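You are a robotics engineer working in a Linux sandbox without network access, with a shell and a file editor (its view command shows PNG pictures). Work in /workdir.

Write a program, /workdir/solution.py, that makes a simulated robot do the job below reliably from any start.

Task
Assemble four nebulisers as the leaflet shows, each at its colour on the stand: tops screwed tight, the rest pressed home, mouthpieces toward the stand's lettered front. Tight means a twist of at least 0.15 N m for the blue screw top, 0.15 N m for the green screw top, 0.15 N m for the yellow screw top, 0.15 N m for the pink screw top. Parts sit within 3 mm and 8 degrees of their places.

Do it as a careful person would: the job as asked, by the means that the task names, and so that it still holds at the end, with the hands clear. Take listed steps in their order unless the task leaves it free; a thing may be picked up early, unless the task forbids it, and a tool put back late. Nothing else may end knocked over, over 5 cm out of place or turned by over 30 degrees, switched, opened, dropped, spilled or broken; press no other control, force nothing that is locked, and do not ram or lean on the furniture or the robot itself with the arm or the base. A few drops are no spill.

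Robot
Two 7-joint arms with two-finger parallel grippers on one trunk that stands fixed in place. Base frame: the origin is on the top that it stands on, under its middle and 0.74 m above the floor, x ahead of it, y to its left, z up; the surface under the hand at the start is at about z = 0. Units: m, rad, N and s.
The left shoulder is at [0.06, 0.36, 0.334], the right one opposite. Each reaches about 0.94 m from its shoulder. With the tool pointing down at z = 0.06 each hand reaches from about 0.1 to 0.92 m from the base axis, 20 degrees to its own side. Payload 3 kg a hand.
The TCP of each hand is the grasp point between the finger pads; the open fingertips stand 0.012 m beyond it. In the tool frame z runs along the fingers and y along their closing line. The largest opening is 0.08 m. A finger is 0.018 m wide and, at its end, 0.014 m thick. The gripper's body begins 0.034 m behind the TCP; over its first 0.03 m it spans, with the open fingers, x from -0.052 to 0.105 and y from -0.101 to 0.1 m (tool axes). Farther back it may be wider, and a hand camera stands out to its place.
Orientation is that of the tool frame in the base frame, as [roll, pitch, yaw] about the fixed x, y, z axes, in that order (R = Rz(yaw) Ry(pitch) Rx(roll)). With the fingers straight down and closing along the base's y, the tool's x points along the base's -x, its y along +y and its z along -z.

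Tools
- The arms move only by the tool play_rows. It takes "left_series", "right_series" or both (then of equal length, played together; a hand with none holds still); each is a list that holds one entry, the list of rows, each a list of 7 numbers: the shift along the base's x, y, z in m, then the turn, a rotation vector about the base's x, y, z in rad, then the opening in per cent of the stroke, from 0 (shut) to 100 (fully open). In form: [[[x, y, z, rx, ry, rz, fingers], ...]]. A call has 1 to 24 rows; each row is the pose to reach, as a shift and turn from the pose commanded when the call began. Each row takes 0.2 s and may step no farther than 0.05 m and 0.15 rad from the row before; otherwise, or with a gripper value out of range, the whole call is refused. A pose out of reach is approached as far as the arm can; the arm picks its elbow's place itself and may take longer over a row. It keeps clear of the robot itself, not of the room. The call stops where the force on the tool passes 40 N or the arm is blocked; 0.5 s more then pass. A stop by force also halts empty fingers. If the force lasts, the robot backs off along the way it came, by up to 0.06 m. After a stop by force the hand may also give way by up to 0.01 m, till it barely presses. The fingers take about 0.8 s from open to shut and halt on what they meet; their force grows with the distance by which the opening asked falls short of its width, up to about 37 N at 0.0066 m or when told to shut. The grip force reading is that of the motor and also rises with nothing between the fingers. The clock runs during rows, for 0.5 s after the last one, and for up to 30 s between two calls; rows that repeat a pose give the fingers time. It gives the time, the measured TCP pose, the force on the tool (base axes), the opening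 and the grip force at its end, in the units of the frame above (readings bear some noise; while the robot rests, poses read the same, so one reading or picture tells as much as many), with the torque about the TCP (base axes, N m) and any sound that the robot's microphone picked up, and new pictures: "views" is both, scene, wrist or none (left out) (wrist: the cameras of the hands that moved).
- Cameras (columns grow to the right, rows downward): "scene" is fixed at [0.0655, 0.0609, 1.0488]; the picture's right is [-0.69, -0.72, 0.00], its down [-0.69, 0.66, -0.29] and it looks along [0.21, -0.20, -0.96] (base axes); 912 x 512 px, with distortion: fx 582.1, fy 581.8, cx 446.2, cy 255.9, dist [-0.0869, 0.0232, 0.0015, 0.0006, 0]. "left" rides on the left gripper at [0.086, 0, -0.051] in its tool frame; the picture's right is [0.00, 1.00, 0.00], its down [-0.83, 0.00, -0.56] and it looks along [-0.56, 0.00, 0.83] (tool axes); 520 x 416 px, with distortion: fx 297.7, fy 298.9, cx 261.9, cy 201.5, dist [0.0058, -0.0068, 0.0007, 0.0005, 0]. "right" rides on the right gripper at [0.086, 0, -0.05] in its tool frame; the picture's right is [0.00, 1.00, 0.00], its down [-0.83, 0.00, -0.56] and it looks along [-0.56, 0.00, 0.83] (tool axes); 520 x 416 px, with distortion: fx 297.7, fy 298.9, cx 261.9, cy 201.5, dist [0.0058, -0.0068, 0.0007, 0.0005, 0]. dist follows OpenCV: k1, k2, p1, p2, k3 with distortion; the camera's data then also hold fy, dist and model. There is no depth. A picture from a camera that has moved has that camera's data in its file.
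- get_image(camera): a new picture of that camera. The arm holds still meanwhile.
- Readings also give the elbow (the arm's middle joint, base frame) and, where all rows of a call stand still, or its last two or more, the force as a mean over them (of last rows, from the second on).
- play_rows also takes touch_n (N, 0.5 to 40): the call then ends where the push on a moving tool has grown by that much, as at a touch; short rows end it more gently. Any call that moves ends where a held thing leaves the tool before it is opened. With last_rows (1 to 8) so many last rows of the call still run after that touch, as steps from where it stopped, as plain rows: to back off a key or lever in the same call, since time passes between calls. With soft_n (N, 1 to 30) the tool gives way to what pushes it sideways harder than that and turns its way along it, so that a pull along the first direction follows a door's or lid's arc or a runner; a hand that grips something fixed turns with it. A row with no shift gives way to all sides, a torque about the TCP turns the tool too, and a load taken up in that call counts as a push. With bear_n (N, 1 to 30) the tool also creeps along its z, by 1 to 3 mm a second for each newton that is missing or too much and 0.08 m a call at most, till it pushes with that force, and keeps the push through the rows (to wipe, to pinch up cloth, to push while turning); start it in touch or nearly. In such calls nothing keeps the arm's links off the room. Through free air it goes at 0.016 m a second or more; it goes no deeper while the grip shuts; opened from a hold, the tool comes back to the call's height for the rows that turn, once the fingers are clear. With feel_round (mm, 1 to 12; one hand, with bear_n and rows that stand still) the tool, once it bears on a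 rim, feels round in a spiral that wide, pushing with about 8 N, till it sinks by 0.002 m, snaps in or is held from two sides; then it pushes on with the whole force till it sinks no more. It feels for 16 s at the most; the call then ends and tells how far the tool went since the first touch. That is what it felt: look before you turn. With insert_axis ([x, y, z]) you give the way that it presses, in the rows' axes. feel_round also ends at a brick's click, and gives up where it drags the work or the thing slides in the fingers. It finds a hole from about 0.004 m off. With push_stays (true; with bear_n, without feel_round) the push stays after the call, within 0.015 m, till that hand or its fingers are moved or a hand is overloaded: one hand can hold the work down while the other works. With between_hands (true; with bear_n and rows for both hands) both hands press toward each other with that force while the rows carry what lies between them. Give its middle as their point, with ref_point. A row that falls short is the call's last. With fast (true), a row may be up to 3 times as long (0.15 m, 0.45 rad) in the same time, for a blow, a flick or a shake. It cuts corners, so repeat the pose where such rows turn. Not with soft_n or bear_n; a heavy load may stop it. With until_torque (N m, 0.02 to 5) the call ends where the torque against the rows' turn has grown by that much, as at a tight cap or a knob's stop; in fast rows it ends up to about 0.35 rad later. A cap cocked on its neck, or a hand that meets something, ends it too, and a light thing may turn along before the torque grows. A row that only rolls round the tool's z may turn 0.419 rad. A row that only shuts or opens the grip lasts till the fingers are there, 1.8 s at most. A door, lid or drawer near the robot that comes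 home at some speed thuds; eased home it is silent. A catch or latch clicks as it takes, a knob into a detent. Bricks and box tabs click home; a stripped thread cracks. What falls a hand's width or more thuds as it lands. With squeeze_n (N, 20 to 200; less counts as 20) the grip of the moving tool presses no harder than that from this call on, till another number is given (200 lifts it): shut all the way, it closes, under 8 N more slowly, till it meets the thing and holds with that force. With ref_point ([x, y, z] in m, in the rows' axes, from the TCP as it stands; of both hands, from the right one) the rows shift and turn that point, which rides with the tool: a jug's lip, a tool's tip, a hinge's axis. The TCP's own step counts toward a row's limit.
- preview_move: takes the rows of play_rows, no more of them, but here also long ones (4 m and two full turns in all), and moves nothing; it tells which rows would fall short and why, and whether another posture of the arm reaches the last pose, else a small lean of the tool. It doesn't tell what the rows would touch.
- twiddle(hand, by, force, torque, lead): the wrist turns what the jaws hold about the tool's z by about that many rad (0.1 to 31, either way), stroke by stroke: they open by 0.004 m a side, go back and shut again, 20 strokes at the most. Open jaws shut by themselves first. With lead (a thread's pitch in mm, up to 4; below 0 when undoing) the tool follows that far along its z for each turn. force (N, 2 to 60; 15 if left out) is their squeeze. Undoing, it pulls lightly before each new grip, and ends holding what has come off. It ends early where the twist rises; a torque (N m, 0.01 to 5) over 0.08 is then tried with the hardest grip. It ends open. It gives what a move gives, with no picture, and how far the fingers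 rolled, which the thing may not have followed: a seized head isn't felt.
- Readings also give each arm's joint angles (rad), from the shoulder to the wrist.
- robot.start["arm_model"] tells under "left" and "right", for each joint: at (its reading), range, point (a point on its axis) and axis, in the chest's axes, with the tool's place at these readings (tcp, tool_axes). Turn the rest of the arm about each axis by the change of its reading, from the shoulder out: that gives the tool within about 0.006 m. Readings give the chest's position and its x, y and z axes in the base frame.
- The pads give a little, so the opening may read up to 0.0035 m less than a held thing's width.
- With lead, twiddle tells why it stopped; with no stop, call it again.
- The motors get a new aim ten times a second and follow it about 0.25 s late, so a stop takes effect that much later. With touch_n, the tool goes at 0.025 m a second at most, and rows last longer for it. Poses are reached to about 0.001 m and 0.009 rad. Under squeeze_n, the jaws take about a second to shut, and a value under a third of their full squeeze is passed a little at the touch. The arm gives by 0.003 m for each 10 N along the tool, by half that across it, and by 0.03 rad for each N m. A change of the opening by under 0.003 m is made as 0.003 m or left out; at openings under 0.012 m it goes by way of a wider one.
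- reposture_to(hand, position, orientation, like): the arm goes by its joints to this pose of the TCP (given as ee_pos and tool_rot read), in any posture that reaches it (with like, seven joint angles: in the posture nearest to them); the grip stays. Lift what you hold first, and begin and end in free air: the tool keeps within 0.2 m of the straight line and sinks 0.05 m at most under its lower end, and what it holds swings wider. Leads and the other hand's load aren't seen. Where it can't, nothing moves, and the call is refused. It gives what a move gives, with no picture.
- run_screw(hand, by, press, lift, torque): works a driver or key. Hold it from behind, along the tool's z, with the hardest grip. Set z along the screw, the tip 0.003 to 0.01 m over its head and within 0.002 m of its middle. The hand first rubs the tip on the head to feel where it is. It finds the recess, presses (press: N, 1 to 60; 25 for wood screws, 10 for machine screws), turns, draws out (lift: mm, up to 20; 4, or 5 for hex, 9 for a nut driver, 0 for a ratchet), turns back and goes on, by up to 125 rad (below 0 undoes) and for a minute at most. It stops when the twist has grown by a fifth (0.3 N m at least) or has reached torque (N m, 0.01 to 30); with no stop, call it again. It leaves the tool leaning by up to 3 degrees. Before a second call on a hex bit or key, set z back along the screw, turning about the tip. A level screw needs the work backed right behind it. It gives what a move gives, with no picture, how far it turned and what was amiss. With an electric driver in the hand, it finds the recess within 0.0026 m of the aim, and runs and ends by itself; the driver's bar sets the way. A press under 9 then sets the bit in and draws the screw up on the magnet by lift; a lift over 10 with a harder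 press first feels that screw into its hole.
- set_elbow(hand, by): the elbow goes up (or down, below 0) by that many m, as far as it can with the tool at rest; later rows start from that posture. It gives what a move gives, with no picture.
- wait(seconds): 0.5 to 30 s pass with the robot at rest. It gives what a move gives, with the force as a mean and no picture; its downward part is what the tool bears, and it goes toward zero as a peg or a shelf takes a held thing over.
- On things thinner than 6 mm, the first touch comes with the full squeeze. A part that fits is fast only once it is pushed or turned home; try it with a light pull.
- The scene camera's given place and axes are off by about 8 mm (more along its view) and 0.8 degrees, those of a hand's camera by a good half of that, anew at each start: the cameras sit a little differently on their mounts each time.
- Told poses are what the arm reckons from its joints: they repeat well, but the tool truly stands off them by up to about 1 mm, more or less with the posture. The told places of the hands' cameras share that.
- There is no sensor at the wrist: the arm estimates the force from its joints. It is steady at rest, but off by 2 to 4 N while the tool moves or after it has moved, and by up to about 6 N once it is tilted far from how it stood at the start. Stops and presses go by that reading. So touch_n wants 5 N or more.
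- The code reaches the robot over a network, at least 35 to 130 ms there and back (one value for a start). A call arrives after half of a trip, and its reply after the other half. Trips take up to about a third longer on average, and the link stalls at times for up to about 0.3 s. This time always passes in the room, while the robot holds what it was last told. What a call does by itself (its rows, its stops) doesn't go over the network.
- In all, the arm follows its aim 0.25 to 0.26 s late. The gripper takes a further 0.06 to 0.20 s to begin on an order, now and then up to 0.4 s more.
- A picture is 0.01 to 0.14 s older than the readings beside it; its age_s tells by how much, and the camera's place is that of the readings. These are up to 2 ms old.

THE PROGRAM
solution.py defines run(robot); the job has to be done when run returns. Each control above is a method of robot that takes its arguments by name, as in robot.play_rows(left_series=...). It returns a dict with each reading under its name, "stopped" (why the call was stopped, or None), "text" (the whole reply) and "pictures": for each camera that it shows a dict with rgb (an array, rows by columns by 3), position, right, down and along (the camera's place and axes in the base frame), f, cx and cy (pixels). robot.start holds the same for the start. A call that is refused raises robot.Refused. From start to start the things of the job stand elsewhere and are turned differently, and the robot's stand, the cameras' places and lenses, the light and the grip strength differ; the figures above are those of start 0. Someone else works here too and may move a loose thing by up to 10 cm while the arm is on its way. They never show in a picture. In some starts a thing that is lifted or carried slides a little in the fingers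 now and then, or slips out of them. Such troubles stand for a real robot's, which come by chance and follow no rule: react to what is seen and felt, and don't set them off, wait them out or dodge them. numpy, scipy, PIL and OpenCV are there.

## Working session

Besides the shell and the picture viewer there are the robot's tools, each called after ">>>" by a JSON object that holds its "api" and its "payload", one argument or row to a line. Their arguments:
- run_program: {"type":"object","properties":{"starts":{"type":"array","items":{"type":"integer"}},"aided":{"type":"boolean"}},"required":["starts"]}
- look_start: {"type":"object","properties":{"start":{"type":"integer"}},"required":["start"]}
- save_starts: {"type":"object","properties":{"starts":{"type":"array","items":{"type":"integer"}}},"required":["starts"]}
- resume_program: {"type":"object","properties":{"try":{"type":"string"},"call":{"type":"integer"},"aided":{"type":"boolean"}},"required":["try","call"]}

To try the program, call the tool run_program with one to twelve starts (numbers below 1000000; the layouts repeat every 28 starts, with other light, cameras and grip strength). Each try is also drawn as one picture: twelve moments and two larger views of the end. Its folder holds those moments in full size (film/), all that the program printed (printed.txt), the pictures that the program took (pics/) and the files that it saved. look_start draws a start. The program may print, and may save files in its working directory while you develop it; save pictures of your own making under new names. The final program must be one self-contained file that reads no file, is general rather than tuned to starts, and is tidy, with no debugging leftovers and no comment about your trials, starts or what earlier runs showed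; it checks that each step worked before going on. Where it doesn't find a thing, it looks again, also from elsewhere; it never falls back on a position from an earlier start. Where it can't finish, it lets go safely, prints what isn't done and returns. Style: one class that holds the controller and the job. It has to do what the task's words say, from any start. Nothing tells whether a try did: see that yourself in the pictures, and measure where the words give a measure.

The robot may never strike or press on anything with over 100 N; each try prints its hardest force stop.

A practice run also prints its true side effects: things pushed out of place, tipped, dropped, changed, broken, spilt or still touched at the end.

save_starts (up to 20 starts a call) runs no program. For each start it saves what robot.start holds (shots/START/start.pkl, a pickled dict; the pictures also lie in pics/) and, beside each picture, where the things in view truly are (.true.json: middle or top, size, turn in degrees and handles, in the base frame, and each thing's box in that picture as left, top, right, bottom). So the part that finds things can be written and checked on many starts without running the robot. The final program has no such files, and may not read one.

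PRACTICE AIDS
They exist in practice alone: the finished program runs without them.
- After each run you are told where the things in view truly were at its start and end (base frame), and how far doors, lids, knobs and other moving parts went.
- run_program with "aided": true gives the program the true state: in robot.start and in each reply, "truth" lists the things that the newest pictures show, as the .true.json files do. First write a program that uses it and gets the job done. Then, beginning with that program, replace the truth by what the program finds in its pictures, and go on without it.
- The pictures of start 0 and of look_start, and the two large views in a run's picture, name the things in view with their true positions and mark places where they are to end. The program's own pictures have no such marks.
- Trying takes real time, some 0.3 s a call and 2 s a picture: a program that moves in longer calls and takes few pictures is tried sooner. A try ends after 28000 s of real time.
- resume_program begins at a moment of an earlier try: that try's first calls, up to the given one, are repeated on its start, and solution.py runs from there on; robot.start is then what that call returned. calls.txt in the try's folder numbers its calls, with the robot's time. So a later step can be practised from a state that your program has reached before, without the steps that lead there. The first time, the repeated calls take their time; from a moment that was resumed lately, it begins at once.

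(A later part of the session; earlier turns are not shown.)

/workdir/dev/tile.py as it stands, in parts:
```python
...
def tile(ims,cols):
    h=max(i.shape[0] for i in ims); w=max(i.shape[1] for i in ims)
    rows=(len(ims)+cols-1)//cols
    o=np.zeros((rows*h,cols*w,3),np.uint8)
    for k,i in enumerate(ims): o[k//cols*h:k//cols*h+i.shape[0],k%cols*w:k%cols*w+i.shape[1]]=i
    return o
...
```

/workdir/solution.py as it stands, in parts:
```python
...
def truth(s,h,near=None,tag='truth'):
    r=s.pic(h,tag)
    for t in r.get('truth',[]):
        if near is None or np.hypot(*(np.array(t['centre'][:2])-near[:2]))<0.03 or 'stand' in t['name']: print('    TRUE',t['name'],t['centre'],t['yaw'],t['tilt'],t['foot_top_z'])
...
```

View /workdir/dev/a.png

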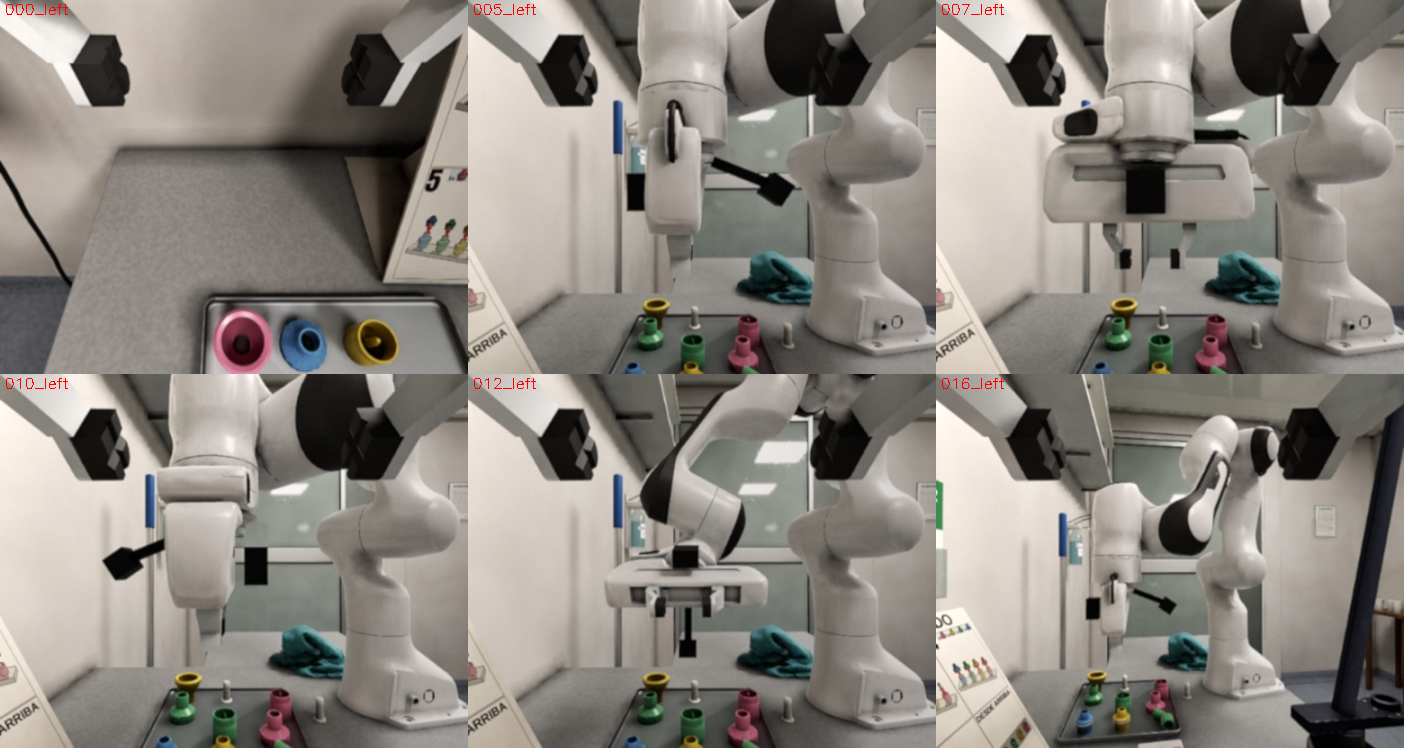

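```bash
mkdir -p /workdir/src && cd /workdir && cat > src/00_head.py <<'EOF'
"""Assemble four nebulisers on their stand, in the order of the leaflet.

The hand cameras are calibrated on the stand's labels. Parts are found by
fitting their outlines to the pictures, and every move is checked against a
model of the arms and of what stands on the table.
"""
import heapq
from types import SimpleNamespace as Record

import cv2
import numpy as np
from scipy import ndimage
from scipy.spatial.transform import Rotation

# ---- The robot (metres, radians) ----
SIDE = {"left": 1, "right": -1}
OTHER = {"left": "right", "right": "left"}
SHOULDER = {hand: np.array([0.06, 0.36 * side, 0.334]) for hand, side in SIDE.items()}
JOINT_SIGN = {"left": np.array([-1, 1, -1, 1, -1, 1, -1.0]), "right": np.ones(7)}
UPPER_ARM = np.array([0.0825, 0, 0.316])
FOREARM = np.array([-0.0825, 0, 0.384])
WRIST_TO_TCP = np.array([-0.088, 0, 0.207])
DOWN = np.diag([-1.0, 1.0, -1.0])
UP = np.array([0, 0, 1.0])
STROKE = 0.08
CAMERA_AT = np.array([0.086, 0, -0.05])
CAMERA_LEAN = 0.597
# Boxes (low corner, high corner) in the tool frame; a finger's y counts from its pad.
HAND_BOXES = np.array([
    [[-0.023, -0.102, -0.070], [0.023, 0.102, -0.034]],
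    [[-0.033, -0.102, -0.100], [0.033, 0.102, -0.070]],
    [[-0.046, -0.090, -0.140], [0.046, 0.090, -0.100]],
    [[-0.053, -0.021, -0.086], [-0.020, 0.021, -0.044]],
    [[0.030, -0.007, -0.095], [0.070, 0.007, -0.062]],
    [[0.070, -0.014, -0.079], [0.106, 0.014, -0.045]]])
FINGER_BOXES = np.array([
    [[-0.009, 0.000, -0.009], [0.009, 0.015, 0.012]],
    [[-0.010, 0.003, -0.021], [0.010, 0.021, -0.009]],
    [[-0.011, 0.006, -0.034], [0.011, 0.027, -0.021]]])
# Balls (x, y, z, radius) round the camera mast between the arms.
MAST = np.array([[0, 0, 0.03, 0.045], [0.035, 0, 0.08, 0.035]]
                + [[-0.08 * z, 0, z, 0.03] for z in np.arange(0.1, 0.95, 0.05)])
WALL_X = 0.64


def turn(axis, angle):
    """Rotation matrices about the x, y or z axis, for one angle or many."""
    angle = np.asarray(angle, float)
    i, j = {"x": (1, 2), "y": (2, 0), "z": (0, 1)}[axis]
    matrix = np.tile(np.eye(3), angle.shape + (1, 1))
    matrix[..., i, i] = matrix[..., j, j] = np.cos(angle)
    matrix[..., j, i] = np.sin(angle)
    matrix[..., i, j] = -np.sin(angle)
    return matrix


def spin(vector):
    return Rotation.from_rotvec(vector).as_matrix()


def rotvec(matrix):
    return Rotation.from_matrix(matrix).as_rotvec()


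def length(vectors):
    return np.sqrt(np.sum(np.square(vectors), axis=-1))


def tool(yaw, lean=0.0):
    """Fingers down and pointing toward yaw by lean; a positive lean lowers the camera."""
    return turn("z", yaw) @ turn("y", lean) @ DOWN


def ball_gaps(first, second):
    """Least gap between each set of balls in first (..., n, 4) and the balls second (m, 4)."""
    if not len(second):
        return np.ones(first.shape[:-2])
    a, b = first[..., :3], second[:, :3]
    square = (a * a).sum(-1)[..., None] + (b * b).sum(-1) - 2 * a @ b.T
    return (np.sqrt(np.maximum(square, 0)) - first[..., 3:] - second[:, 3]).min(axis=(-2, -1))


def balls(points, radius):
    points = np.reshape(points, (-1, 3))
    return np.column_stack([points, np.full(len(points), radius)])

EOF
cat > src/20_motion.py <<'EOF'
    # ---- Kinematics ----

    @staticmethod
    def frames(hand, q):
        """Places and axes of an arm's links, for one posture or many."""
        q = np.asarray(q) * JOINT_SIGN[hand]
        shoulder = turn("z", q[..., 0]) @ turn("y", q[..., 1])
        upper = shoulder @ turn("z", q[..., 2])
        fore = upper @ turn("y", q[..., 3]) @ turn("z", q[..., 4])
        last = fore @ turn("y", q[..., 5])
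        elbow = SHOULDER[hand] + upper @ UPPER_ARM
        wrist = elbow + upper @ turn("y", q[..., 3]) @ FOREARM
        return Record(shoulder=shoulder, upper=upper, fore=fore, elbow=elbow, wrist=wrist,
                      p=wrist + last @ WRIST_TO_TCP, R=last @ turn("z", q[..., 6]))

    def solutions(self, hand, p, R):
        """The postures that reach a pose, sampled along the last joint's range."""
        low, high = self.limits[hand]
        q7 = np.linspace(low[6], high[6], 96) * JOINT_SIGN[hand][6]
        last = R @ turn("z", -q7)
        reach = p - last @ WRIST_TO_TCP - SHOULDER[hand]
        a, b = length(UPPER_ARM), length(FOREARM)
        bend = (length(reach) ** 2 - a * a - b * b) / (2 * a * b)
        q4 = (np.arccos(np.clip(bend, -1, 1)) + np.arctan2(UPPER_ARM[0], UPPER_ARM[2])
              - np.arctan2(FOREARM[0], FOREARM[2]))
        in_fore = turn("y", -q4) @ UPPER_ARM + FOREARM
        in_last = np.einsum("nij,ni->nj", last, reach)
        flex = in_fore[:, 2] / np.hypot(in_last[:, 0], in_last[:, 2])
        found = []
        for sign6 in (1, -1):
            q6 = sign6 * np.arccos(np.clip(flex, -1, 1)) - np.arctan2(in_last[:, 0], in_last[:, 2])
            q6 = (q6 + 1.8) % (2 * np.pi) - 1.8
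            seen = np.einsum("nij,nj->ni", turn("y", q6), in_last)
            q5 = np.angle((in_fore[:, 0] + 1j * in_fore[:, 1]) * (seen[:, 0] - 1j * seen[:, 1]))
            upper = last @ turn("y", -q6) @ turn("z", -q5) @ turn("y", -q4)
            for sign2 in (1, -1):
                q1 = np.arctan2(sign2 * upper[:, 1, 2], sign2 * upper[:, 0, 2])
                q2 = sign2 * np.arccos(np.clip(upper[:, 2, 2], -1, 1))
                q3 = np.arctan2(sign2 * upper[:, 2, 1], -sign2 * upper[:, 2, 0])
                q = np.stack([q1, q2, q3, q4, q5, q6, q7], 1) * JOINT_SIGN[hand]
                found.append(q[(abs(bend) < 1) & (abs(flex) < 1)])
        found = np.vstack(found)
        return found[((found > low + 0.02) & (found < high - 0.02)).all(1)]

    # ---- Clearances ----

    def links(self, hand, q):
        """Balls round an arm: those at its root, along its middle and at its end."""
        f = self.frames(hand, q)
        root = SHOULDER[hand] + 0 * f.p
        y2, y3, y5 = f.shoulder[..., 1], f.upper[..., 1], f.fore[..., 1]
        z3, z5, y7, z7 = f.upper[..., 2], f.fore[..., 2], f.R[..., 1], f.R[..., 2]
        groups = (
            [(root - drop * UP, r) for drop, r in
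             ((0.31, 0.075), (0.25, 0.068), (0.19, 0.06), (0.13, 0.06), (0.07, 0.06))]
            + [(root + s * y2, 0.06) for s in (-0.06, 0, 0.06)]
            + [(root + s * z3, 0.058) for s in (0.08, 0.15, 0.22)],
            [(f.elbow + s * y3, 0.06) for s in (-0.055, 0.055)]
            + [(f.wrist - s * z5, 0.058) for s in (0.3, 0.22)],
            [(f.wrist - 0.14 * z5 + 0.07 * y5, 0.035), (f.wrist - 0.07 * z5 + 0.08 * y5, 0.04)]
            + [(f.wrist + s * y5, 0.05) for s in (0, 0.07)]
            + [(f.p - s * z7, 0.047) for s in (0.245, 0.19, 0.135)])
        gripper = ([(f.p - 0.065 * z7 + s * y7, 0.034) for s in (-0.075, -0.025, 0.025, 0.075)]
                   + [(f.p + f.R @ [0.088, 0, -0.062], 0.022), (f.p + f.R @ [-0.035, 0, -0.065], 0.025),
                      (f.p - 0.005 * z7, 0.02)])
        return [np.stack([np.concatenate([c, np.full(c.shape[:-1] + (1,), r)], -1) for c, r in group], -2)
                for group in (*groups, gripper)]

    def own_gap(self, hand, q):
        """Gap between an arm and itself, the mast and the other arm's resting place."""
        root, middle, end, gripper = self.links(hand, q)
        far = np.concatenate([end, gripper], -2)
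        apart = length(far[..., :, None, :3] - root[..., None, :, :3]) - far[..., 3:] - root[..., None, :, 3]
        others = np.vstack([MAST, *self.links(OTHER[hand], self.rest[OTHER[hand]])])
        return np.minimum(apart.min(axis=(-2, -1)),
                          ball_gaps(np.concatenate([middle, far], -2), others) - 0.005)

    def arm_gap(self, hand, q, room):
        """Gap between an arm's links and the table, the wall and what stands about."""
        moving = np.concatenate(self.links(hand, q)[1:3], -2)
        bounds = np.minimum(moving[..., 2], WALL_X - moving[..., 0]) - moving[..., 3]
        return np.minimum(bounds.min(-1), ball_gaps(moving, room[room[:, 2] > 0.05][::2]) - 0.005)

    @staticmethod
    def hand_boxes(opening):
        finger = FINGER_BOXES + [0, opening / 2, 0]
        boxes = np.vstack([HAND_BOXES, finger, finger * [1, -1, 1]])
        return boxes.mean(1), abs(boxes[:, 1] - boxes[:, 0]) / 2

    def hand_gap(self, p, R, opening, room, load=None):
        """Gap between the gripper at one pose, with its load (balls), and the room."""
        middle, half = self.hand_boxes(opening)
        near = room[length(room[:, :3] - (p - 0.05 * R[:, 2])) < 0.18]
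        gap = min(0.04, (p[2] + middle @ R[2] - half @ abs(R[2])).min(),
                  WALL_X - (p[0] + middle @ R[0] + half @ abs(R[0])).max())
        if len(near):
            near = np.column_stack([(near[:, :3] - p) @ R, near[:, 3]])
            out = abs(near[:, None, :3] - middle) - half
            apart = length(np.maximum(out, 0)) + np.minimum(out.max(-1), 0) - near[:, 3:]
            gap = min(gap, apart.min(), 1 if load is None else ball_gaps(load, near))
        if load is not None:
            gap = min(gap, (p[2] + load[:, :3] @ R[2]).min())
        return gap

    # ---- Planning ----

    def postures(self, hand, p, R, room):
        """The clear postures for a pose, and how awkward each one is."""
        q = self.solutions(hand, p, R)
        if not len(q):
            return q, np.zeros(0)
        low, high = self.limits[hand]
        own, arm = self.own_gap(hand, q), self.arm_gap(hand, q, room)
        slack = np.minimum(q - low, high - q) / [0.4, 0.4, 0.4, 0.12, 0.4, 0.3, 0.3]
        cost = (3 * (np.maximum(0, 1 - slack) ** 2).sum(1) + 6 * np.maximum(0, 1 - own / 0.04) ** 2
                + 4 * np.maximum(0, 1 - arm / 0.03) ** 2 + 0.12 * (q[:, [0, 2, 4]] ** 2).sum(1)
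                + 2 * np.maximum(0, 1 - q[:, 3] / 1.2) + 3 * (0.66 - self.frames(hand, q).elbow[:, 2]))
        clear = (own > 0.002) & (arm > 0.005)
        return q[clear], cost[clear]

    def chain(self, hand, poses, room):
        """Cost and first posture of the best way through poses that needs no change of posture."""
        later, total = None, None
        for p, R in reversed(poses):
            q, cost = self.postures(hand, p, R, room)
            cost = cost / len(poses)
            if later is not None and len(q):
                step = q[:, None] - later
                swing = length(step[..., :6])
                step_cost = np.where((swing < 1.1) & (abs(step[..., 6]) < 2.6), 2 * swing ** 2, np.inf)
                cost = cost + (step_cost + total).min(1)
            if not np.isfinite(cost).any():
                return np.inf, None
            later, total = q, cost
        total = total + 0.15 * length(later - self.joints(hand))
        return total.min(), later[np.argmin(total)]

    def leg_gaps(self, hand, q, room):
        """For each posture, the gap to the robot itself and the gap to the room."""
        f = self.frames(hand, q)
        load = self.load(hand)
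        gripper = [self.hand_gap(p, R, self.width(hand), room, load) for p, R in zip(f.p, f.R)]
        return self.own_gap(hand, q), np.minimum(self.arm_gap(hand, q, room), gripper)

    def leg_clear(self, hand, first, second, room):
        """Whether moving the joints evenly from one posture to another is safe."""
        q = np.linspace(first, second, 4 + int(abs(second - first).max() / 0.05))
        p = self.frames(hand, q).p
        if (p[:, 2].min() < min(p[0, 2], p[-1, 2]) - 0.035
                or length(p - np.linspace(p[0], p[-1], len(p))).max() > 0.15):
            return False
        own, gaps = self.leg_gaps(hand, q, room)
        from_start, to_end = length(p - p[0]), length(p - p[-1])
        wanted = np.minimum(0.022, np.minimum(gaps[0] + 0.15 * from_start, gaps[-1] + 0.15 * to_end))
        return own.min() > min(0.008, own[0], own[-1]) - 0.003 and (gaps > wanted - 0.003).all()

    def route(self, hand, goal, barred):
        """Postures from the present one to the goal, joined by safe legs."""
        room = self.room()
        nodes = [self.joints(hand), goal]
        if not barred and self.leg_clear(hand, *nodes, room):
            return [goal]
        ends = [self.frames(hand, q) for q in nodes]
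        for q, f in zip(nodes[:2], ends):
            outward = (f.p - SHOULDER[hand]) * [1, 1, 0]
            outward *= max(0, 0.34 / length(outward) - 1)
            inward = np.array([min(0, 0.42 - f.p[0]), 0, 0])
            for shift in (0.05 * UP, 0.12 * UP, 0.05 * UP + outward + inward, 0.16 * UP + outward + inward):
                near, cost = self.postures(hand, f.p + shift, f.R, room)
                if len(near):
                    nodes.append(near[np.argmin(cost + 4 * length(near - q))])
        for height in (0.2, 0.33):
            for x, y in ((0.38, 0.36), (0.36, 0.1), (0.3, 0.58)):
                near, cost = self.postures(hand, np.array([x, y * SIDE[hand], height]), DOWN, room)
                if len(near):
                    for roll in (nodes[0][6], goal[6]):
                        nodes.append(np.append(near[np.argmin(cost)][:6], roll))
        queue, done = [(0.0, 0.0, [0])], set()
        while queue:
            _, cost, way = heapq.heappop(queue)
            here = nodes[way[-1]]
            if way[-1] in done or (len(way) > 1 and not self.leg_clear(hand, nodes[way[-2]], here, room)):
                continue
            if way[-1] == 1:
                return [nodes[i] for i in way[1:]]
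            done.add(way[-1])
            for i, q in enumerate(nodes):
                if i not in done and not any(length(a - here) + length(b - q) < 0.3 for a, b in barred):
                    further = cost + 0.5 + length(q - here)
                    heapq.heappush(queue, (further + length(goal - q), further, way + [i]))
        return None

    # ---- Moving ----

    def call(self, control, **arguments):
        """Use one of the robot's controls and keep its readings."""
        self.now = getattr(self.robot, control)(**arguments)
        self.sounds += str(self.now.get("heard") or "")
        if self.held and "left the tool" in (self.now["stopped"] or ""):
            raise RuntimeError("a part slipped out of the fingers")
        return self.now["stopped"]

    def pose(self, hand):
        return (np.array(self.now[hand + "_ee_pos"]),
                Rotation.from_euler("xyz", self.now[hand + "_tool_rot"]).as_matrix())

    def joints(self, hand):
        return np.array(self.now[hand + "_joint angles"])

    def width(self, hand):
        return self.now[hand + "_grip_width"]

    def rows(self, hand, shift=(0, 0, 0), twist=(0, 0, 0), stride=0.03, still=1):
        """The arguments of one call that shifts and turns a hand evenly, then stands still."""
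        change = np.concatenate([shift, twist])
        count = int(np.clip(np.ceil(max(length(shift) / stride, length(twist) / 0.14)), 1, 24 - still))
        shares = np.minimum(1, np.arange(1, count + still + 1) / count)
        fingers = 100 * float(self.opening[hand]) / STROKE
        return {hand + "_series": [[(change * share).tolist() + [fingers] for share in shares]]}

    def play(self, hand, shift=(0, 0, 0), twist=(0, 0, 0), stride=0.03, still=1, **options):
        return self.call("play_rows", views="none", **self.rows(hand, shift, twist, stride, still), **options)

    def move(self, hand, p, R=None, within=0.003, stride=0.03):
        """Go straight to a pose through free air; tell whether the hand got there."""
        R = self.pose(hand)[1] if R is None else R
        for attempt in range(5):
            here, turned = self.pose(hand)
            shift, twist = p - here, rotvec(R @ turned.T)
            if attempt == 4 or (length(shift) < within and length(twist) < 0.006 + 8 * within):
                break
            if self.play(hand, shift, twist, stride):
                raise RuntimeError("the arm was stopped on its way")
        return length(shift) < max(within, 0.002) and length(twist) < 0.04

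    def fingers(self, hand, opening):
        self.opening[hand] = float(np.clip(opening, 0, STROKE))
        self.play(hand, still=0)

    def travel(self, hand, goal):
        """Take an arm to a posture, the other one resting; tell whether it got there."""
        other = OTHER[hand]
        if goal is not self.rest[hand] and length(self.joints(other) - self.rest[other]) > 0.3:
            if not self.travel(other, self.rest[other]):
                return False
        barred = []
        for _ in range(4):
            way = self.route(hand, goal, barred)
            if way is None:
                break
            try:
                for q in way:
                    f = self.frames(hand, q)
                    if self.call("reposture_to", hand=hand, position=f.p.tolist(), like=q.tolist(),
                                 orientation=Rotation.from_matrix(f.R).as_euler("xyz").tolist()):
                        raise RuntimeError("the arm was stopped on its way")
                return True
            except self.robot.Refused:
                barred.append((self.joints(hand), q))
        return False

EOF
cat > dev/x1.py <<'EOF'
class Nebulisers:
    def __init__(self, robot):
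        self.robot, self.now, self.sounds, self.held = robot, robot.start, "", None
        self.limits = {h: np.array(robot.start["arm_model"][h]["range"]).T for h in SIDE}
        self.opening = {h: STROKE for h in SIDE}
        self.rest = {h: np.array([-0.9, -0.35, 0, 2.5, 0, 1.0, -0.8]) for h in SIDE}
    def load(self, hand): return None
    def room(self):
        y, s = np.meshgrid(np.arange(-0.45, 0.36, 0.025), np.arange(0, 0.32, 0.025))
        leaf = balls(np.stack([0.46 + 0.5 * s, y, 0.866 * s], -1), 0.005)
        x, y = np.meshgrid(np.arange(0.24, 0.46, 0.04), np.arange(-0.6, 0.5, 0.04))
        return np.vstack([leaf, balls(np.stack([x, y, 0*x+0.04], -1), 0.015)])
EOF
cat > dev/x2.py <<'EOF'
    def view_pose(self, target, dist, yaw, pitch):
        R = tool(yaw, CAMERA_LEAN - pitch)
        along = R @ [-np.sin(CAMERA_LEAN), 0, np.cos(CAMERA_LEAN)]
        return target - dist * along - R @ CAMERA_AT, R
    def goto(self, hand, poses, tag):
        import time; t=time.time(); room = self.room()
        c = sorted([(*self.chain(hand, [ps], room), i) for i, ps in enumerate(poses) if self.hand_gap(*ps, 0.08, room) > 0.02], key=lambda a: a[0])
        for cost, q, i in c[:3]:
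            if q is None: break
            t0=self.now['time']
            ok=self.travel(hand, q)
            print(tag, hand, i, 'cost %.1f'%cost, ok, 'cpu %.1f dt %.1f'%(time.time()-t, self.now['time']-t0), np.round(q, 2), 'own %.3f'%self.own_gap(hand,q))
            if ok:
                self.shot(hand, tag); return True
        print(tag, 'FAILED')
    def shot(self, hand, tag):
        r = self.robot.get_image(camera=hand); self.log.append((tag, hand, {**self.now, **r}))
        for t in r.get('truth', []): self.truth[(t['name'], round(t['centre'][0],2) if 'cone' in t['name'] else 0, round(t['centre'][1],2) if 'cone' in t['name'] else 0)] = t
def run(robot):
    import pickle
    n = Nebulisers(robot); n.log = []; n.truth = {}
    for h in SIDE:
        p, R = n.pose(h); n.move(h, np.array([p[0], p[1], max(p[2], 0.34)]))
    for h in SIDE: n.move(h, np.array([min(0.46,n.pose(h)[0][0]), *n.pose(h)[0][1:]]))
    for h in SIDE:
        s = SIDE[h]
        for x, y in ((0.22, 0.48), (0.42, 0.48), (0.42, 0.22), (0.22, 0.22), (0.30, 0.02)):
            y = y * s - 0.05
            n.goto(h, [n.view_pose(np.array([x, y, 0]), 0.36, yaw, 0) for yaw in np.arange(12) * np.pi / 6], 'survey')
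        st = [t for t in n.truth.values() if t['name'] == 'nebuliser stand'][0]
        c = np.array([*st['centre'][:2], 0.022]); yaw = np.radians(st['yaw'])
        room = n.room()
        for z in (0.11,):
            for k in range(4):
                n.goto(h, [(c + [0, 0, z], tool(yaw + k * np.pi / 2 + d)) for d in (0.3, -0.3, 0)], 'cal')
        for k in range(2):
            n.goto(h, [n.view_pose(c, 0.22, yaw + np.pi / 2 + k * np.pi + d, 0.05) for d in (0, -0.5, 0.5)], 'cal')
    for t in n.truth.values():
        if any(k in t['name'] for k in ('tray', 'leaf')) or not any(k in t['name'] for k in ('cup', 'cone', 'top', 'valve', 'mouth', 'mask')): print(t['name'], t['centre'], t['size'], t['yaw'], t['tilt'])
    pickle.dump((n.log, n.truth), open('log.pkl', 'wb'))
EOF
cat src/00_head.py dev/x1.py src/20_motion.py dev/x2.py > solution.py && python - <<'EOF'
import pickle,numpy as np,time
from solution import *
class R: 
    start=pickle.load(open('shots/0/start.pkl','rb'))
n=Nebulisers(R)
for h in SIDE:
    f=n.frames(h,n.rest[h]); print(h,f.p,f.elbow, n.own_gap(h,n.rest[h]))
room=n.room()
for h,p in (('left',(0.28,0.395)),('left',(0.28,0.335)),('right',(0.178,-0.317)),('right',(0.26,-0.3)),('right',(0.115,0.0)),('right',(0.115,-0.463))):
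    t=time.time()
    c=[n.chain(h,[(np.array([*p,0.11]),tool(y)),(np.array([*p,0.035]),tool(y))],room) for y in np.arange(12)*np.pi/6]
    print(h,p,np.round([a for a,_ in c],1),np.round(min(c,key=lambda a:a[0])[1],2) if np.isfinite(min(a for a,_ in c)) else None,round(time.time()-t,2))
EOF
```

```text
left [0.32227296 0.69050542 0.31025713] [0.0408187  0.33582852 0.65913085] 0.21047597270136437
right [ 0.32227296 -0.69050542  0.31025713] [ 0.0408187  -0.33582852  0.65913085] 0.21047597270136437
left (0.28, 0.395) [6.5 inf inf inf 6.4 6.5 6.6 6.3 6.3 6.5 6.3 6.3] [ 1.24  0.44 -1.66  2.86 -2.16 -0.54  0.75] 0.06
left (0.28, 0.335) [inf inf inf 6.8 6.9 6.6 6.6 6.7 6.5 6.5 6.7 6.5] [ 1.51  0.45 -1.67  2.87 -2.16 -0.54 -0.03] 0.06
right (0.178, -0.317) [inf inf inf inf inf inf inf inf inf inf inf inf] None 0.01
right (0.26, -0.3) [inf inf inf inf inf inf inf inf inf inf inf inf] None 0.05
right (0.115, 0.0) [inf inf inf inf inf inf inf inf inf inf inf inf] None 0.04
right (0.115, -0.463) [inf inf inf inf inf inf inf inf inf inf inf inf] None 0.0
```

```bash
cd /workdir && grep -h REFUSED runs/*/printed.txt | cut -c1-150; python - <<'EOF'
import pickle,numpy as np,time,glob
from solution import *
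np.set_printoptions(precision=3,suppress=True,linewidth=200)
class R: 
    start=pickle.load(open('shots/0/start.pkl','rb'))
n=Nebulisers(R)
out=set()
for f in sorted(glob.glob('runs/*/log.pkl')):
    for t,r in pickle.load(open(f,'rb')):
        for h in SIDE:
            if h+'_joint angles' in r:
                q=np.array(r[h+'_joint angles']); out.add((round(float(n.own_gap(h,q)),3),h,tuple(np.round(q,1)),tuple(np.round(r[h+'_ee_pos'],2))))
for o in sorted(out)[:14]: print(o[0],o[1],np.array(o[2]),np.array(o[3]))
for z in (0.035,0.11):
    q=n.solutions('left',np.array([0.28,0.335,z]),tool(np.pi/2)); g=n.own_gap('left',q)
    print(z); print(np.c_[q,g][np.abs(q[:,0])<1.9][::2])
EOF
```

```text
cal REFUSED it found no way there; nothing moved [-0.62 -1.07  1.67  2.15  1.08  1.25  1.8 ]
A way REFUSED it found no way there; nothing moved [ 1.66 -0.76 -0.72  3.04 -1.27  0.97 -1.14]
A pre REFUSED it found no way there; nothing moved [ 0.18  0.4   1.24  2.88 -1.67  1.44 -0.18]
mp REFUSED it found no way there; nothing moved [-0.65 -0.63  0.97  2.92 -2.61 -0.51 -2.53]
mp REFUSED it found no way there; nothing moved [ 0.8  -0.67 -0.8   3.    2.55 -0.47 -3.36]
mp REFUSED it found no way there; nothing moved [-1.03 -1.36  0.75  3.04  0.91  1.68 -2.53]
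-0.033 right [ 2.4  1.1 -1.7  2.4  1.1  1.3 -1.6] [ 0.38 -0.04  0.22]
-0.032 right [ 2.4  1.1 -1.7  2.4  1.1  1.3 -1.6] [ 0.38 -0.04  0.22]
-0.03 right [ 2.4  1.1 -1.7  2.4  1.1  1.3 -1.6] [ 0.38 -0.04  0.22]
-0.029 left [-0.5 -1.7  1.3  3.   1.4  1.8 -1.9] [0.28 0.22 0.2 ]
-0.028 left [-0.5 -1.7  1.2  3.   1.4  1.8 -2. ] [0.28 0.22 0.2 ]
-0.028 right [ 2.1  1.  -1.5  2.6  1.3  1.  -1.9] [ 0.43 -0.17  0.12]
-0.025 right [ 1.9  1.  -1.2  2.5  1.5  0.9 -2.1] [ 0.43 -0.18  0.04]
-0.024 right [ 1.9  1.  -1.2  2.5  1.5  0.9 -2.1] [ 0.43 -0.17  0.04]
-0.024 right [ 1.9  1.  -1.2  2.5  1.5  0.9 -2. ] [ 0.43 -0.17  0.04]
-0.022 right [ 2.1  0.9 -1.5  2.6  1.3  1.  -1.9] [ 0.43 -0.18  0.12]
-0.022 right [ 2.1  1.  -1.5  2.6  1.2  1.  -1.9] [ 0.43 -0.18  0.14]
-0.022 right [ 2.1  1.  -1.5  2.6  1.2  1.  -1.9] [ 0.43 -0.17  0.14]
-0.021 right [ 2.4  1.  -1.7  2.4  1.1  1.2 -1.5] [ 0.38 -0.04  0.22]
-0.016 right [ 2.1  1.  -1.7  2.9  1.3  1.  -2.4] [ 0.35 -0.35  0.12]
0.035
[[-1.669  0.596  1.167  3.012 -1.784  0.556 -3.467  0.046]
 [-1.235  0.307  0.862  2.982 -1.758  0.236 -3.346  0.046]
 [-0.595  0.211  0.29   2.953 -1.798  0.061 -3.226  0.046]
 [-0.185  0.213 -0.084  2.924 -1.875 -0.019 -3.105  0.046]
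 [-0.     0.23  -0.244  2.895 -1.965 -0.06  -2.985  0.046]
 [ 0.088  0.246 -0.309  2.868 -2.059 -0.084 -2.864  0.046]
 [ 0.132  0.258 -0.33   2.842 -2.154 -0.099 -2.744  0.046]
 [ 0.155  0.269 -0.329  2.817 -2.249 -0.11  -2.623  0.046]
 [ 0.166  0.277 -0.315  2.795 -2.344 -0.119 -2.503  0.046]
 [ 0.169  0.284 -0.291  2.774 -2.438 -0.125 -2.382  0.046]
 [ 0.168  0.29  -0.262  2.755 -2.531 -0.129 -2.262  0.046]
 [ 0.163  0.294 -0.228  2.739 -2.623 -0.133 -2.141  0.046]
 [ 0.156  0.298 -0.192  2.725 -2.715 -0.136 -2.021  0.046]
 [ 0.148  0.301 -0.153  2.714 -2.807 -0.138 -1.9    0.046]
 [ 0.076  0.301  0.159  2.715  2.793 -0.138 -0.996  0.046]
 [ 0.069  0.297  0.198  2.727  2.701 -0.135 -0.876  0.046]
 [ 0.062  0.294  0.234  2.741  2.609 -0.132 -0.755  0.046]
 [ 0.058  0.289  0.267  2.758  2.516 -0.129 -0.635  0.046]
 [ 0.058  0.283  0.295  2.777  2.423 -0.124 -0.514  0.046]
 [ 0.062  0.276  0.318  2.798  2.329 -0.117 -0.394  0.046]
 [ 0.074  0.267  0.331  2.821  2.235 -0.109 -0.273  0.046]
 [ 0.099  0.256  0.329  2.846  2.139 -0.097 -0.153  0.046]
 [ 0.149  0.243  0.302  2.872  2.044 -0.081 -0.032  0.046]
 [ 0.247  0.227  0.227  2.9    1.95  -0.055  0.088  0.046]
 [ 0.456  0.211  0.044  2.928  1.862 -0.01   0.209  0.046]
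 [ 0.914  0.216 -0.375  2.957  1.788  0.08   0.329  0.043]
 [ 1.55   0.34  -0.935  2.987  1.757  0.276  0.45   0.   ]
 [ 1.472 -0.596 -1.975  3.012 -1.784  0.556 -3.467  0.046]
 [-1.899 -0.254  2.47   2.972  1.765  0.16   0.39   0.02 ]
 [-1.362 -0.478  2.039  3.002  1.767  0.432  0.51  -0.012]
 [ 0.963  0.47  -1.102  3.012 -1.357 -0.426 -3.467  0.046]
 [-0.786  0.527  1.133  3.002  1.374 -0.483  0.51  -0.014]]
0.11
[[ 1.514  0.426 -1.669  2.863 -2.183 -0.527 -2.623  0.056]
 [ 1.51   0.354 -1.649  2.839 -2.293 -0.479 -2.503  0.056]
 [ 1.5    0.296 -1.617  2.818 -2.398 -0.445 -2.382  0.056]
 [ 1.482  0.247 -1.575  2.798 -2.5   -0.421 -2.262  0.056]
 [ 1.454  0.204 -1.52   2.781 -2.6   -0.403 -2.141  0.056]
 [ 1.412  0.165 -1.449  2.767 -2.697 -0.389 -2.021  0.056]
 [ 1.347  0.13  -1.353  2.755 -2.794 -0.379 -1.9    0.056]
 [-1.089  0.118  1.311  2.752  2.826 -0.376 -1.057  0.056]
 [-1.167  0.152  1.419  2.763  2.73  -0.385 -0.936  0.056]
 [-1.216  0.19   1.498  2.776  2.633 -0.397 -0.816  0.056]
 [-1.248  0.231  1.557  2.792  2.535 -0.414 -0.695  0.056]
 [-1.269  0.278  1.604  2.811  2.434 -0.436 -0.574  0.056]
 [-1.281  0.333  1.639  2.832  2.33  -0.466 -0.454  0.055]
 [-1.287  0.4    1.663  2.855  2.222 -0.509 -0.333  0.042]
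 [-1.628 -0.426  1.473  2.863 -2.183 -0.527 -2.623  0.056]
 [-1.631 -0.354  1.493  2.839 -2.293 -0.479 -2.503  0.056]
 [-1.642 -0.296  1.524  2.818 -2.398 -0.445 -2.382  0.056]
 [-1.659 -0.247  1.567  2.798 -2.5   -0.421 -2.262  0.056]
 [-1.687 -0.204  1.622  2.781 -2.6   -0.403 -2.141  0.056]
 [-1.729 -0.165  1.693  2.767 -2.697 -0.389 -2.021  0.056]
 [-1.795 -0.13   1.789  2.755 -2.794 -0.379 -1.9    0.056]
 [ 1.894 -0.231 -1.584  2.792  2.535 -0.414 -0.695  0.056]
 [ 1.873 -0.278 -1.538  2.811  2.434 -0.436 -0.574  0.056]
 [ 1.86  -0.333 -1.503  2.832  2.33  -0.466 -0.454  0.055]
 [ 1.854 -0.4   -1.479  2.855  2.222 -0.509 -0.333  0.042]]
```

```bash
cd /workdir && python - <<'EOF'
import pickle,numpy as np,time,glob
from solution import *
np.set_printoptions(precision=3,suppress=True,linewidth=200)
class R: 
    start=pickle.load(open('shots/0/start.pkl','rb'))
n=Nebulisers(R)
def pair(h,q):
    root,mid,end,gr=n.links(h,q); far=np.vstack([end,gr])
    a=length(far[:,None,:3]-root[None,:,:3])-far[:,3:]-root[None,:,3]; i,j=np.unravel_index(a.argmin(),a.shape)
    m=np.vstack([mid,far]); b=length(m[:,None,:3]-MAST[None,:,:3])-m[:,3:]-MAST[None,:,3]; k,l=np.unravel_index(b.argmin(),b.shape)
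    return round(a.min(),3),int(i),int(j),round(b.min(),3),int(k),m[k]
out={}
for f in sorted(glob.glob('runs/*/log.pkl')):
    for t,r in pickle.load(open(f,'rb')):
        for h in SIDE:
            if h+'_joint angles' in r:
                q=np.array(r[h+'_joint angles']); out[(h,tuple(np.round(q*2)))]=(pair(h,q),h,np.round(q,1),r[h+'_ee_pos'])
for o in sorted(out.values(),key=lambda o:o[0][0])[:8]: print(o)
print()
for o in sorted(out.values(),key=lambda o:o[0][3])[:6]: print(o)
print('refused')
for h,q in (('left',[-0.62,-1.07,1.67,2.15,1.08,1.25,1.8]),('left',[1.66,-0.76,-0.72,3.04,-1.27,0.97,-1.14]),('left',[0.18,0.4,1.24,2.88,-1.67,1.44,-0.18]),('left',[-0.65,-0.63,0.97,2.92,-2.61,-0.51,-2.53]),('left',[0.8,-0.67,-0.8,3.,2.55,-0.47,-3.36]),('left',[-1.03,-1.36,0.75,3.04,0.91,1.68,-2.53])):
    print(pair(h,np.array(q)),n.frames(h,q).p)
EOF
```

```text
((np.float64(-0.029), 1, 5, np.float64(0.019), 2, array([-0.076,  0.096,  0.351,  0.058])), 'left', array([-0.5, -1.7,  1.3,  3. ,  1.4,  1.8, -1.9]), [0.2776, 0.2163, 0.1951])
((np.float64(-0.028), 1, 5, np.float64(0.014), 2, array([-0.07 ,  0.093,  0.352,  0.058])), 'left', array([-0.5, -1.7,  1.2,  3. ,  1.4,  1.8, -2. ]), [0.2788, 0.2206, 0.1969])
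((np.float64(-0.012), 1, 5, np.float64(0.024), 2, array([-0.081,  0.098,  0.339,  0.058])), 'left', array([-0.5, -1.7,  1.3,  3. ,  1.1,  1.6,  1.2]), [0.2761, 0.2981, 0.2028])
((np.float64(0.006), 1, 5, np.float64(0.028), 2, array([-0.083,  0.101,  0.365,  0.058])), 'left', array([-0.5, -1.7,  1.2,  3. ,  0.9,  1.6,  0.8]), [0.2763, 0.3035, 0.2361])
((np.float64(0.013), 1, 5, np.float64(-0.006), 0, array([-0.065,  0.078,  0.456,  0.06 ])), 'left', array([-0.8, -1.2,  1. ,  3. ,  1. ,  1.2, -0.7]), [0.3194, 0.3698, 0.2057])
((np.float64(0.017), 1, 5, np.float64(0.362), 7, array([ 0.243, -0.351,  0.327,  0.05 ])), 'right', array([ 0.9, -0.5, -1.2,  3. , -0.9,  0.5, -0.9]), [0.3546, -0.3552, 0.1201])
((np.float64(0.017), 1, 5, np.float64(-0.002), 2, array([-0.017,  0.083,  0.414,  0.058])), 'left', array([-0.8, -1.7,  1. ,  3. ,  1. ,  1.7,  1.5]), [0.2807, 0.3269, 0.25])
((np.float64(0.019), 1, 5, np.float64(0.105), 15, array([0.072, 0.123, 0.323, 0.022])), 'left', array([ 0.4, -1.4,  0.8,  3. ,  1. ,  1.4,  0.4]), [0.1593, 0.1097, 0.2624])

((np.float64(0.237), 2, 5, np.float64(-0.025), 2, array([ 0.004, -0.045,  0.511,  0.058])), 'right', array([ 2.4,  1.1, -1.7,  2.4,  1.1,  1.3, -1.6]), [0.38, -0.0399, 0.2194])
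((np.float64(0.215), 2, 5, np.float64(-0.019), 1, array([ 0.014, -0.047,  0.433,  0.06 ])), 'right', array([ 1.9,  1. , -1.2,  2.5,  1.5,  0.9, -2. ]), [0.4301, -0.1746, 0.0386])
((np.float64(0.19), 2, 5, np.float64(-0.017), 1, array([-0.022, -0.069,  0.47 ,  0.06 ])), 'right', array([ 2.1,  1. , -1.5,  2.6,  1.2,  1. , -1.9]), [0.4299, -0.1748, 0.1396])
((np.float64(0.191), 2, 5, np.float64(-0.017), 1, array([-0.015, -0.067,  0.469,  0.06 ])), 'right', array([ 2.1,  0.9, -1.5,  2.6,  1.3,  1. , -1.9]), [0.4296, -0.1751, 0.1207])
((np.float64(0.236), 2, 5, np.float64(-0.016), 2, array([ 0.007, -0.05 ,  0.521,  0.058])), 'right', array([ 2.4,  1. , -1.7,  2.4,  1.1,  1.2, -1.5]), [0.3798, -0.0398, 0.2196])
((np.float64(0.078), 2, 5, np.float64(-0.011), 1, array([ 0.003, -0.065,  0.473,  0.06 ])), 'right', array([ 2.1,  1. , -1.7,  2.9,  1.3,  1. , -2.4]), [0.3546, -0.3547, 0.1202])
refused
(np.float64(0.208), 0, 10, np.float64(-0.057), 3, array([-0.008, -0.012,  0.453,  0.058])) [ 0.26  -0.127  0.171]
(np.float64(0.07), 2, 7, np.float64(0.125), 8, array([0.134, 0.116, 0.413, 0.047])) [0.25  0.123 0.197]
(np.float64(0.098), 2, 5, np.float64(0.013), 8, array([0.006, 0.086, 0.212, 0.047])) [0.222 0.097 0.096]
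(np.float64(0.017), 5, 5, np.float64(0.081), 0, array([-0.027,  0.169,  0.59 ,  0.06 ])) [0.251 0.309 0.164]
(np.float64(0.001), 5, 7, np.float64(0.314), 11, array([0.184, 0.321, 0.226, 0.034])) [0.251 0.36  0.164]
(np.float64(0.016), 7, 5, np.float64(-0.033), 0, array([-0.014,  0.05 ,  0.422,  0.06 ])) [0.275 0.372 0.249]
```

```bash
cd /workdir && python - <<'EOF'
s=open('src/00_head.py').read()
s=s.replace("[[-0.08 * z, 0, z, 0.03] for z in np.arange(0.1, 0.95, 0.05)]","[[-0.15 * z, 0, z, 0.025] for z in np.arange(0.1, 0.95, 0.04)]")
open('src/00_head.py','w').write(s)
s=open('src/20_motion.py').read()
s=s.replace("(f.wrist - 0.14 * z5 + 0.07 * y5, 0.035), (f.wrist - 0.07 * z5 + 0.08 * y5, 0.04)","(f.wrist - 0.14 * z5 + 0.07 * y5, 0.028), (f.wrist - 0.07 * z5 + 0.08 * y5, 0.028)")
s=s.replace("[(root + s * y2, 0.06) for s in (-0.06, 0, 0.06)]","[(root + s * y2, 0.057) for s in (-0.06, 0, 0.06)]")
open('src/20_motion.py','w').write(s)
EOF
cat src/00_head.py dev/x1.py src/20_motion.py dev/x2.py > solution.py
```

```text
(no output)
```

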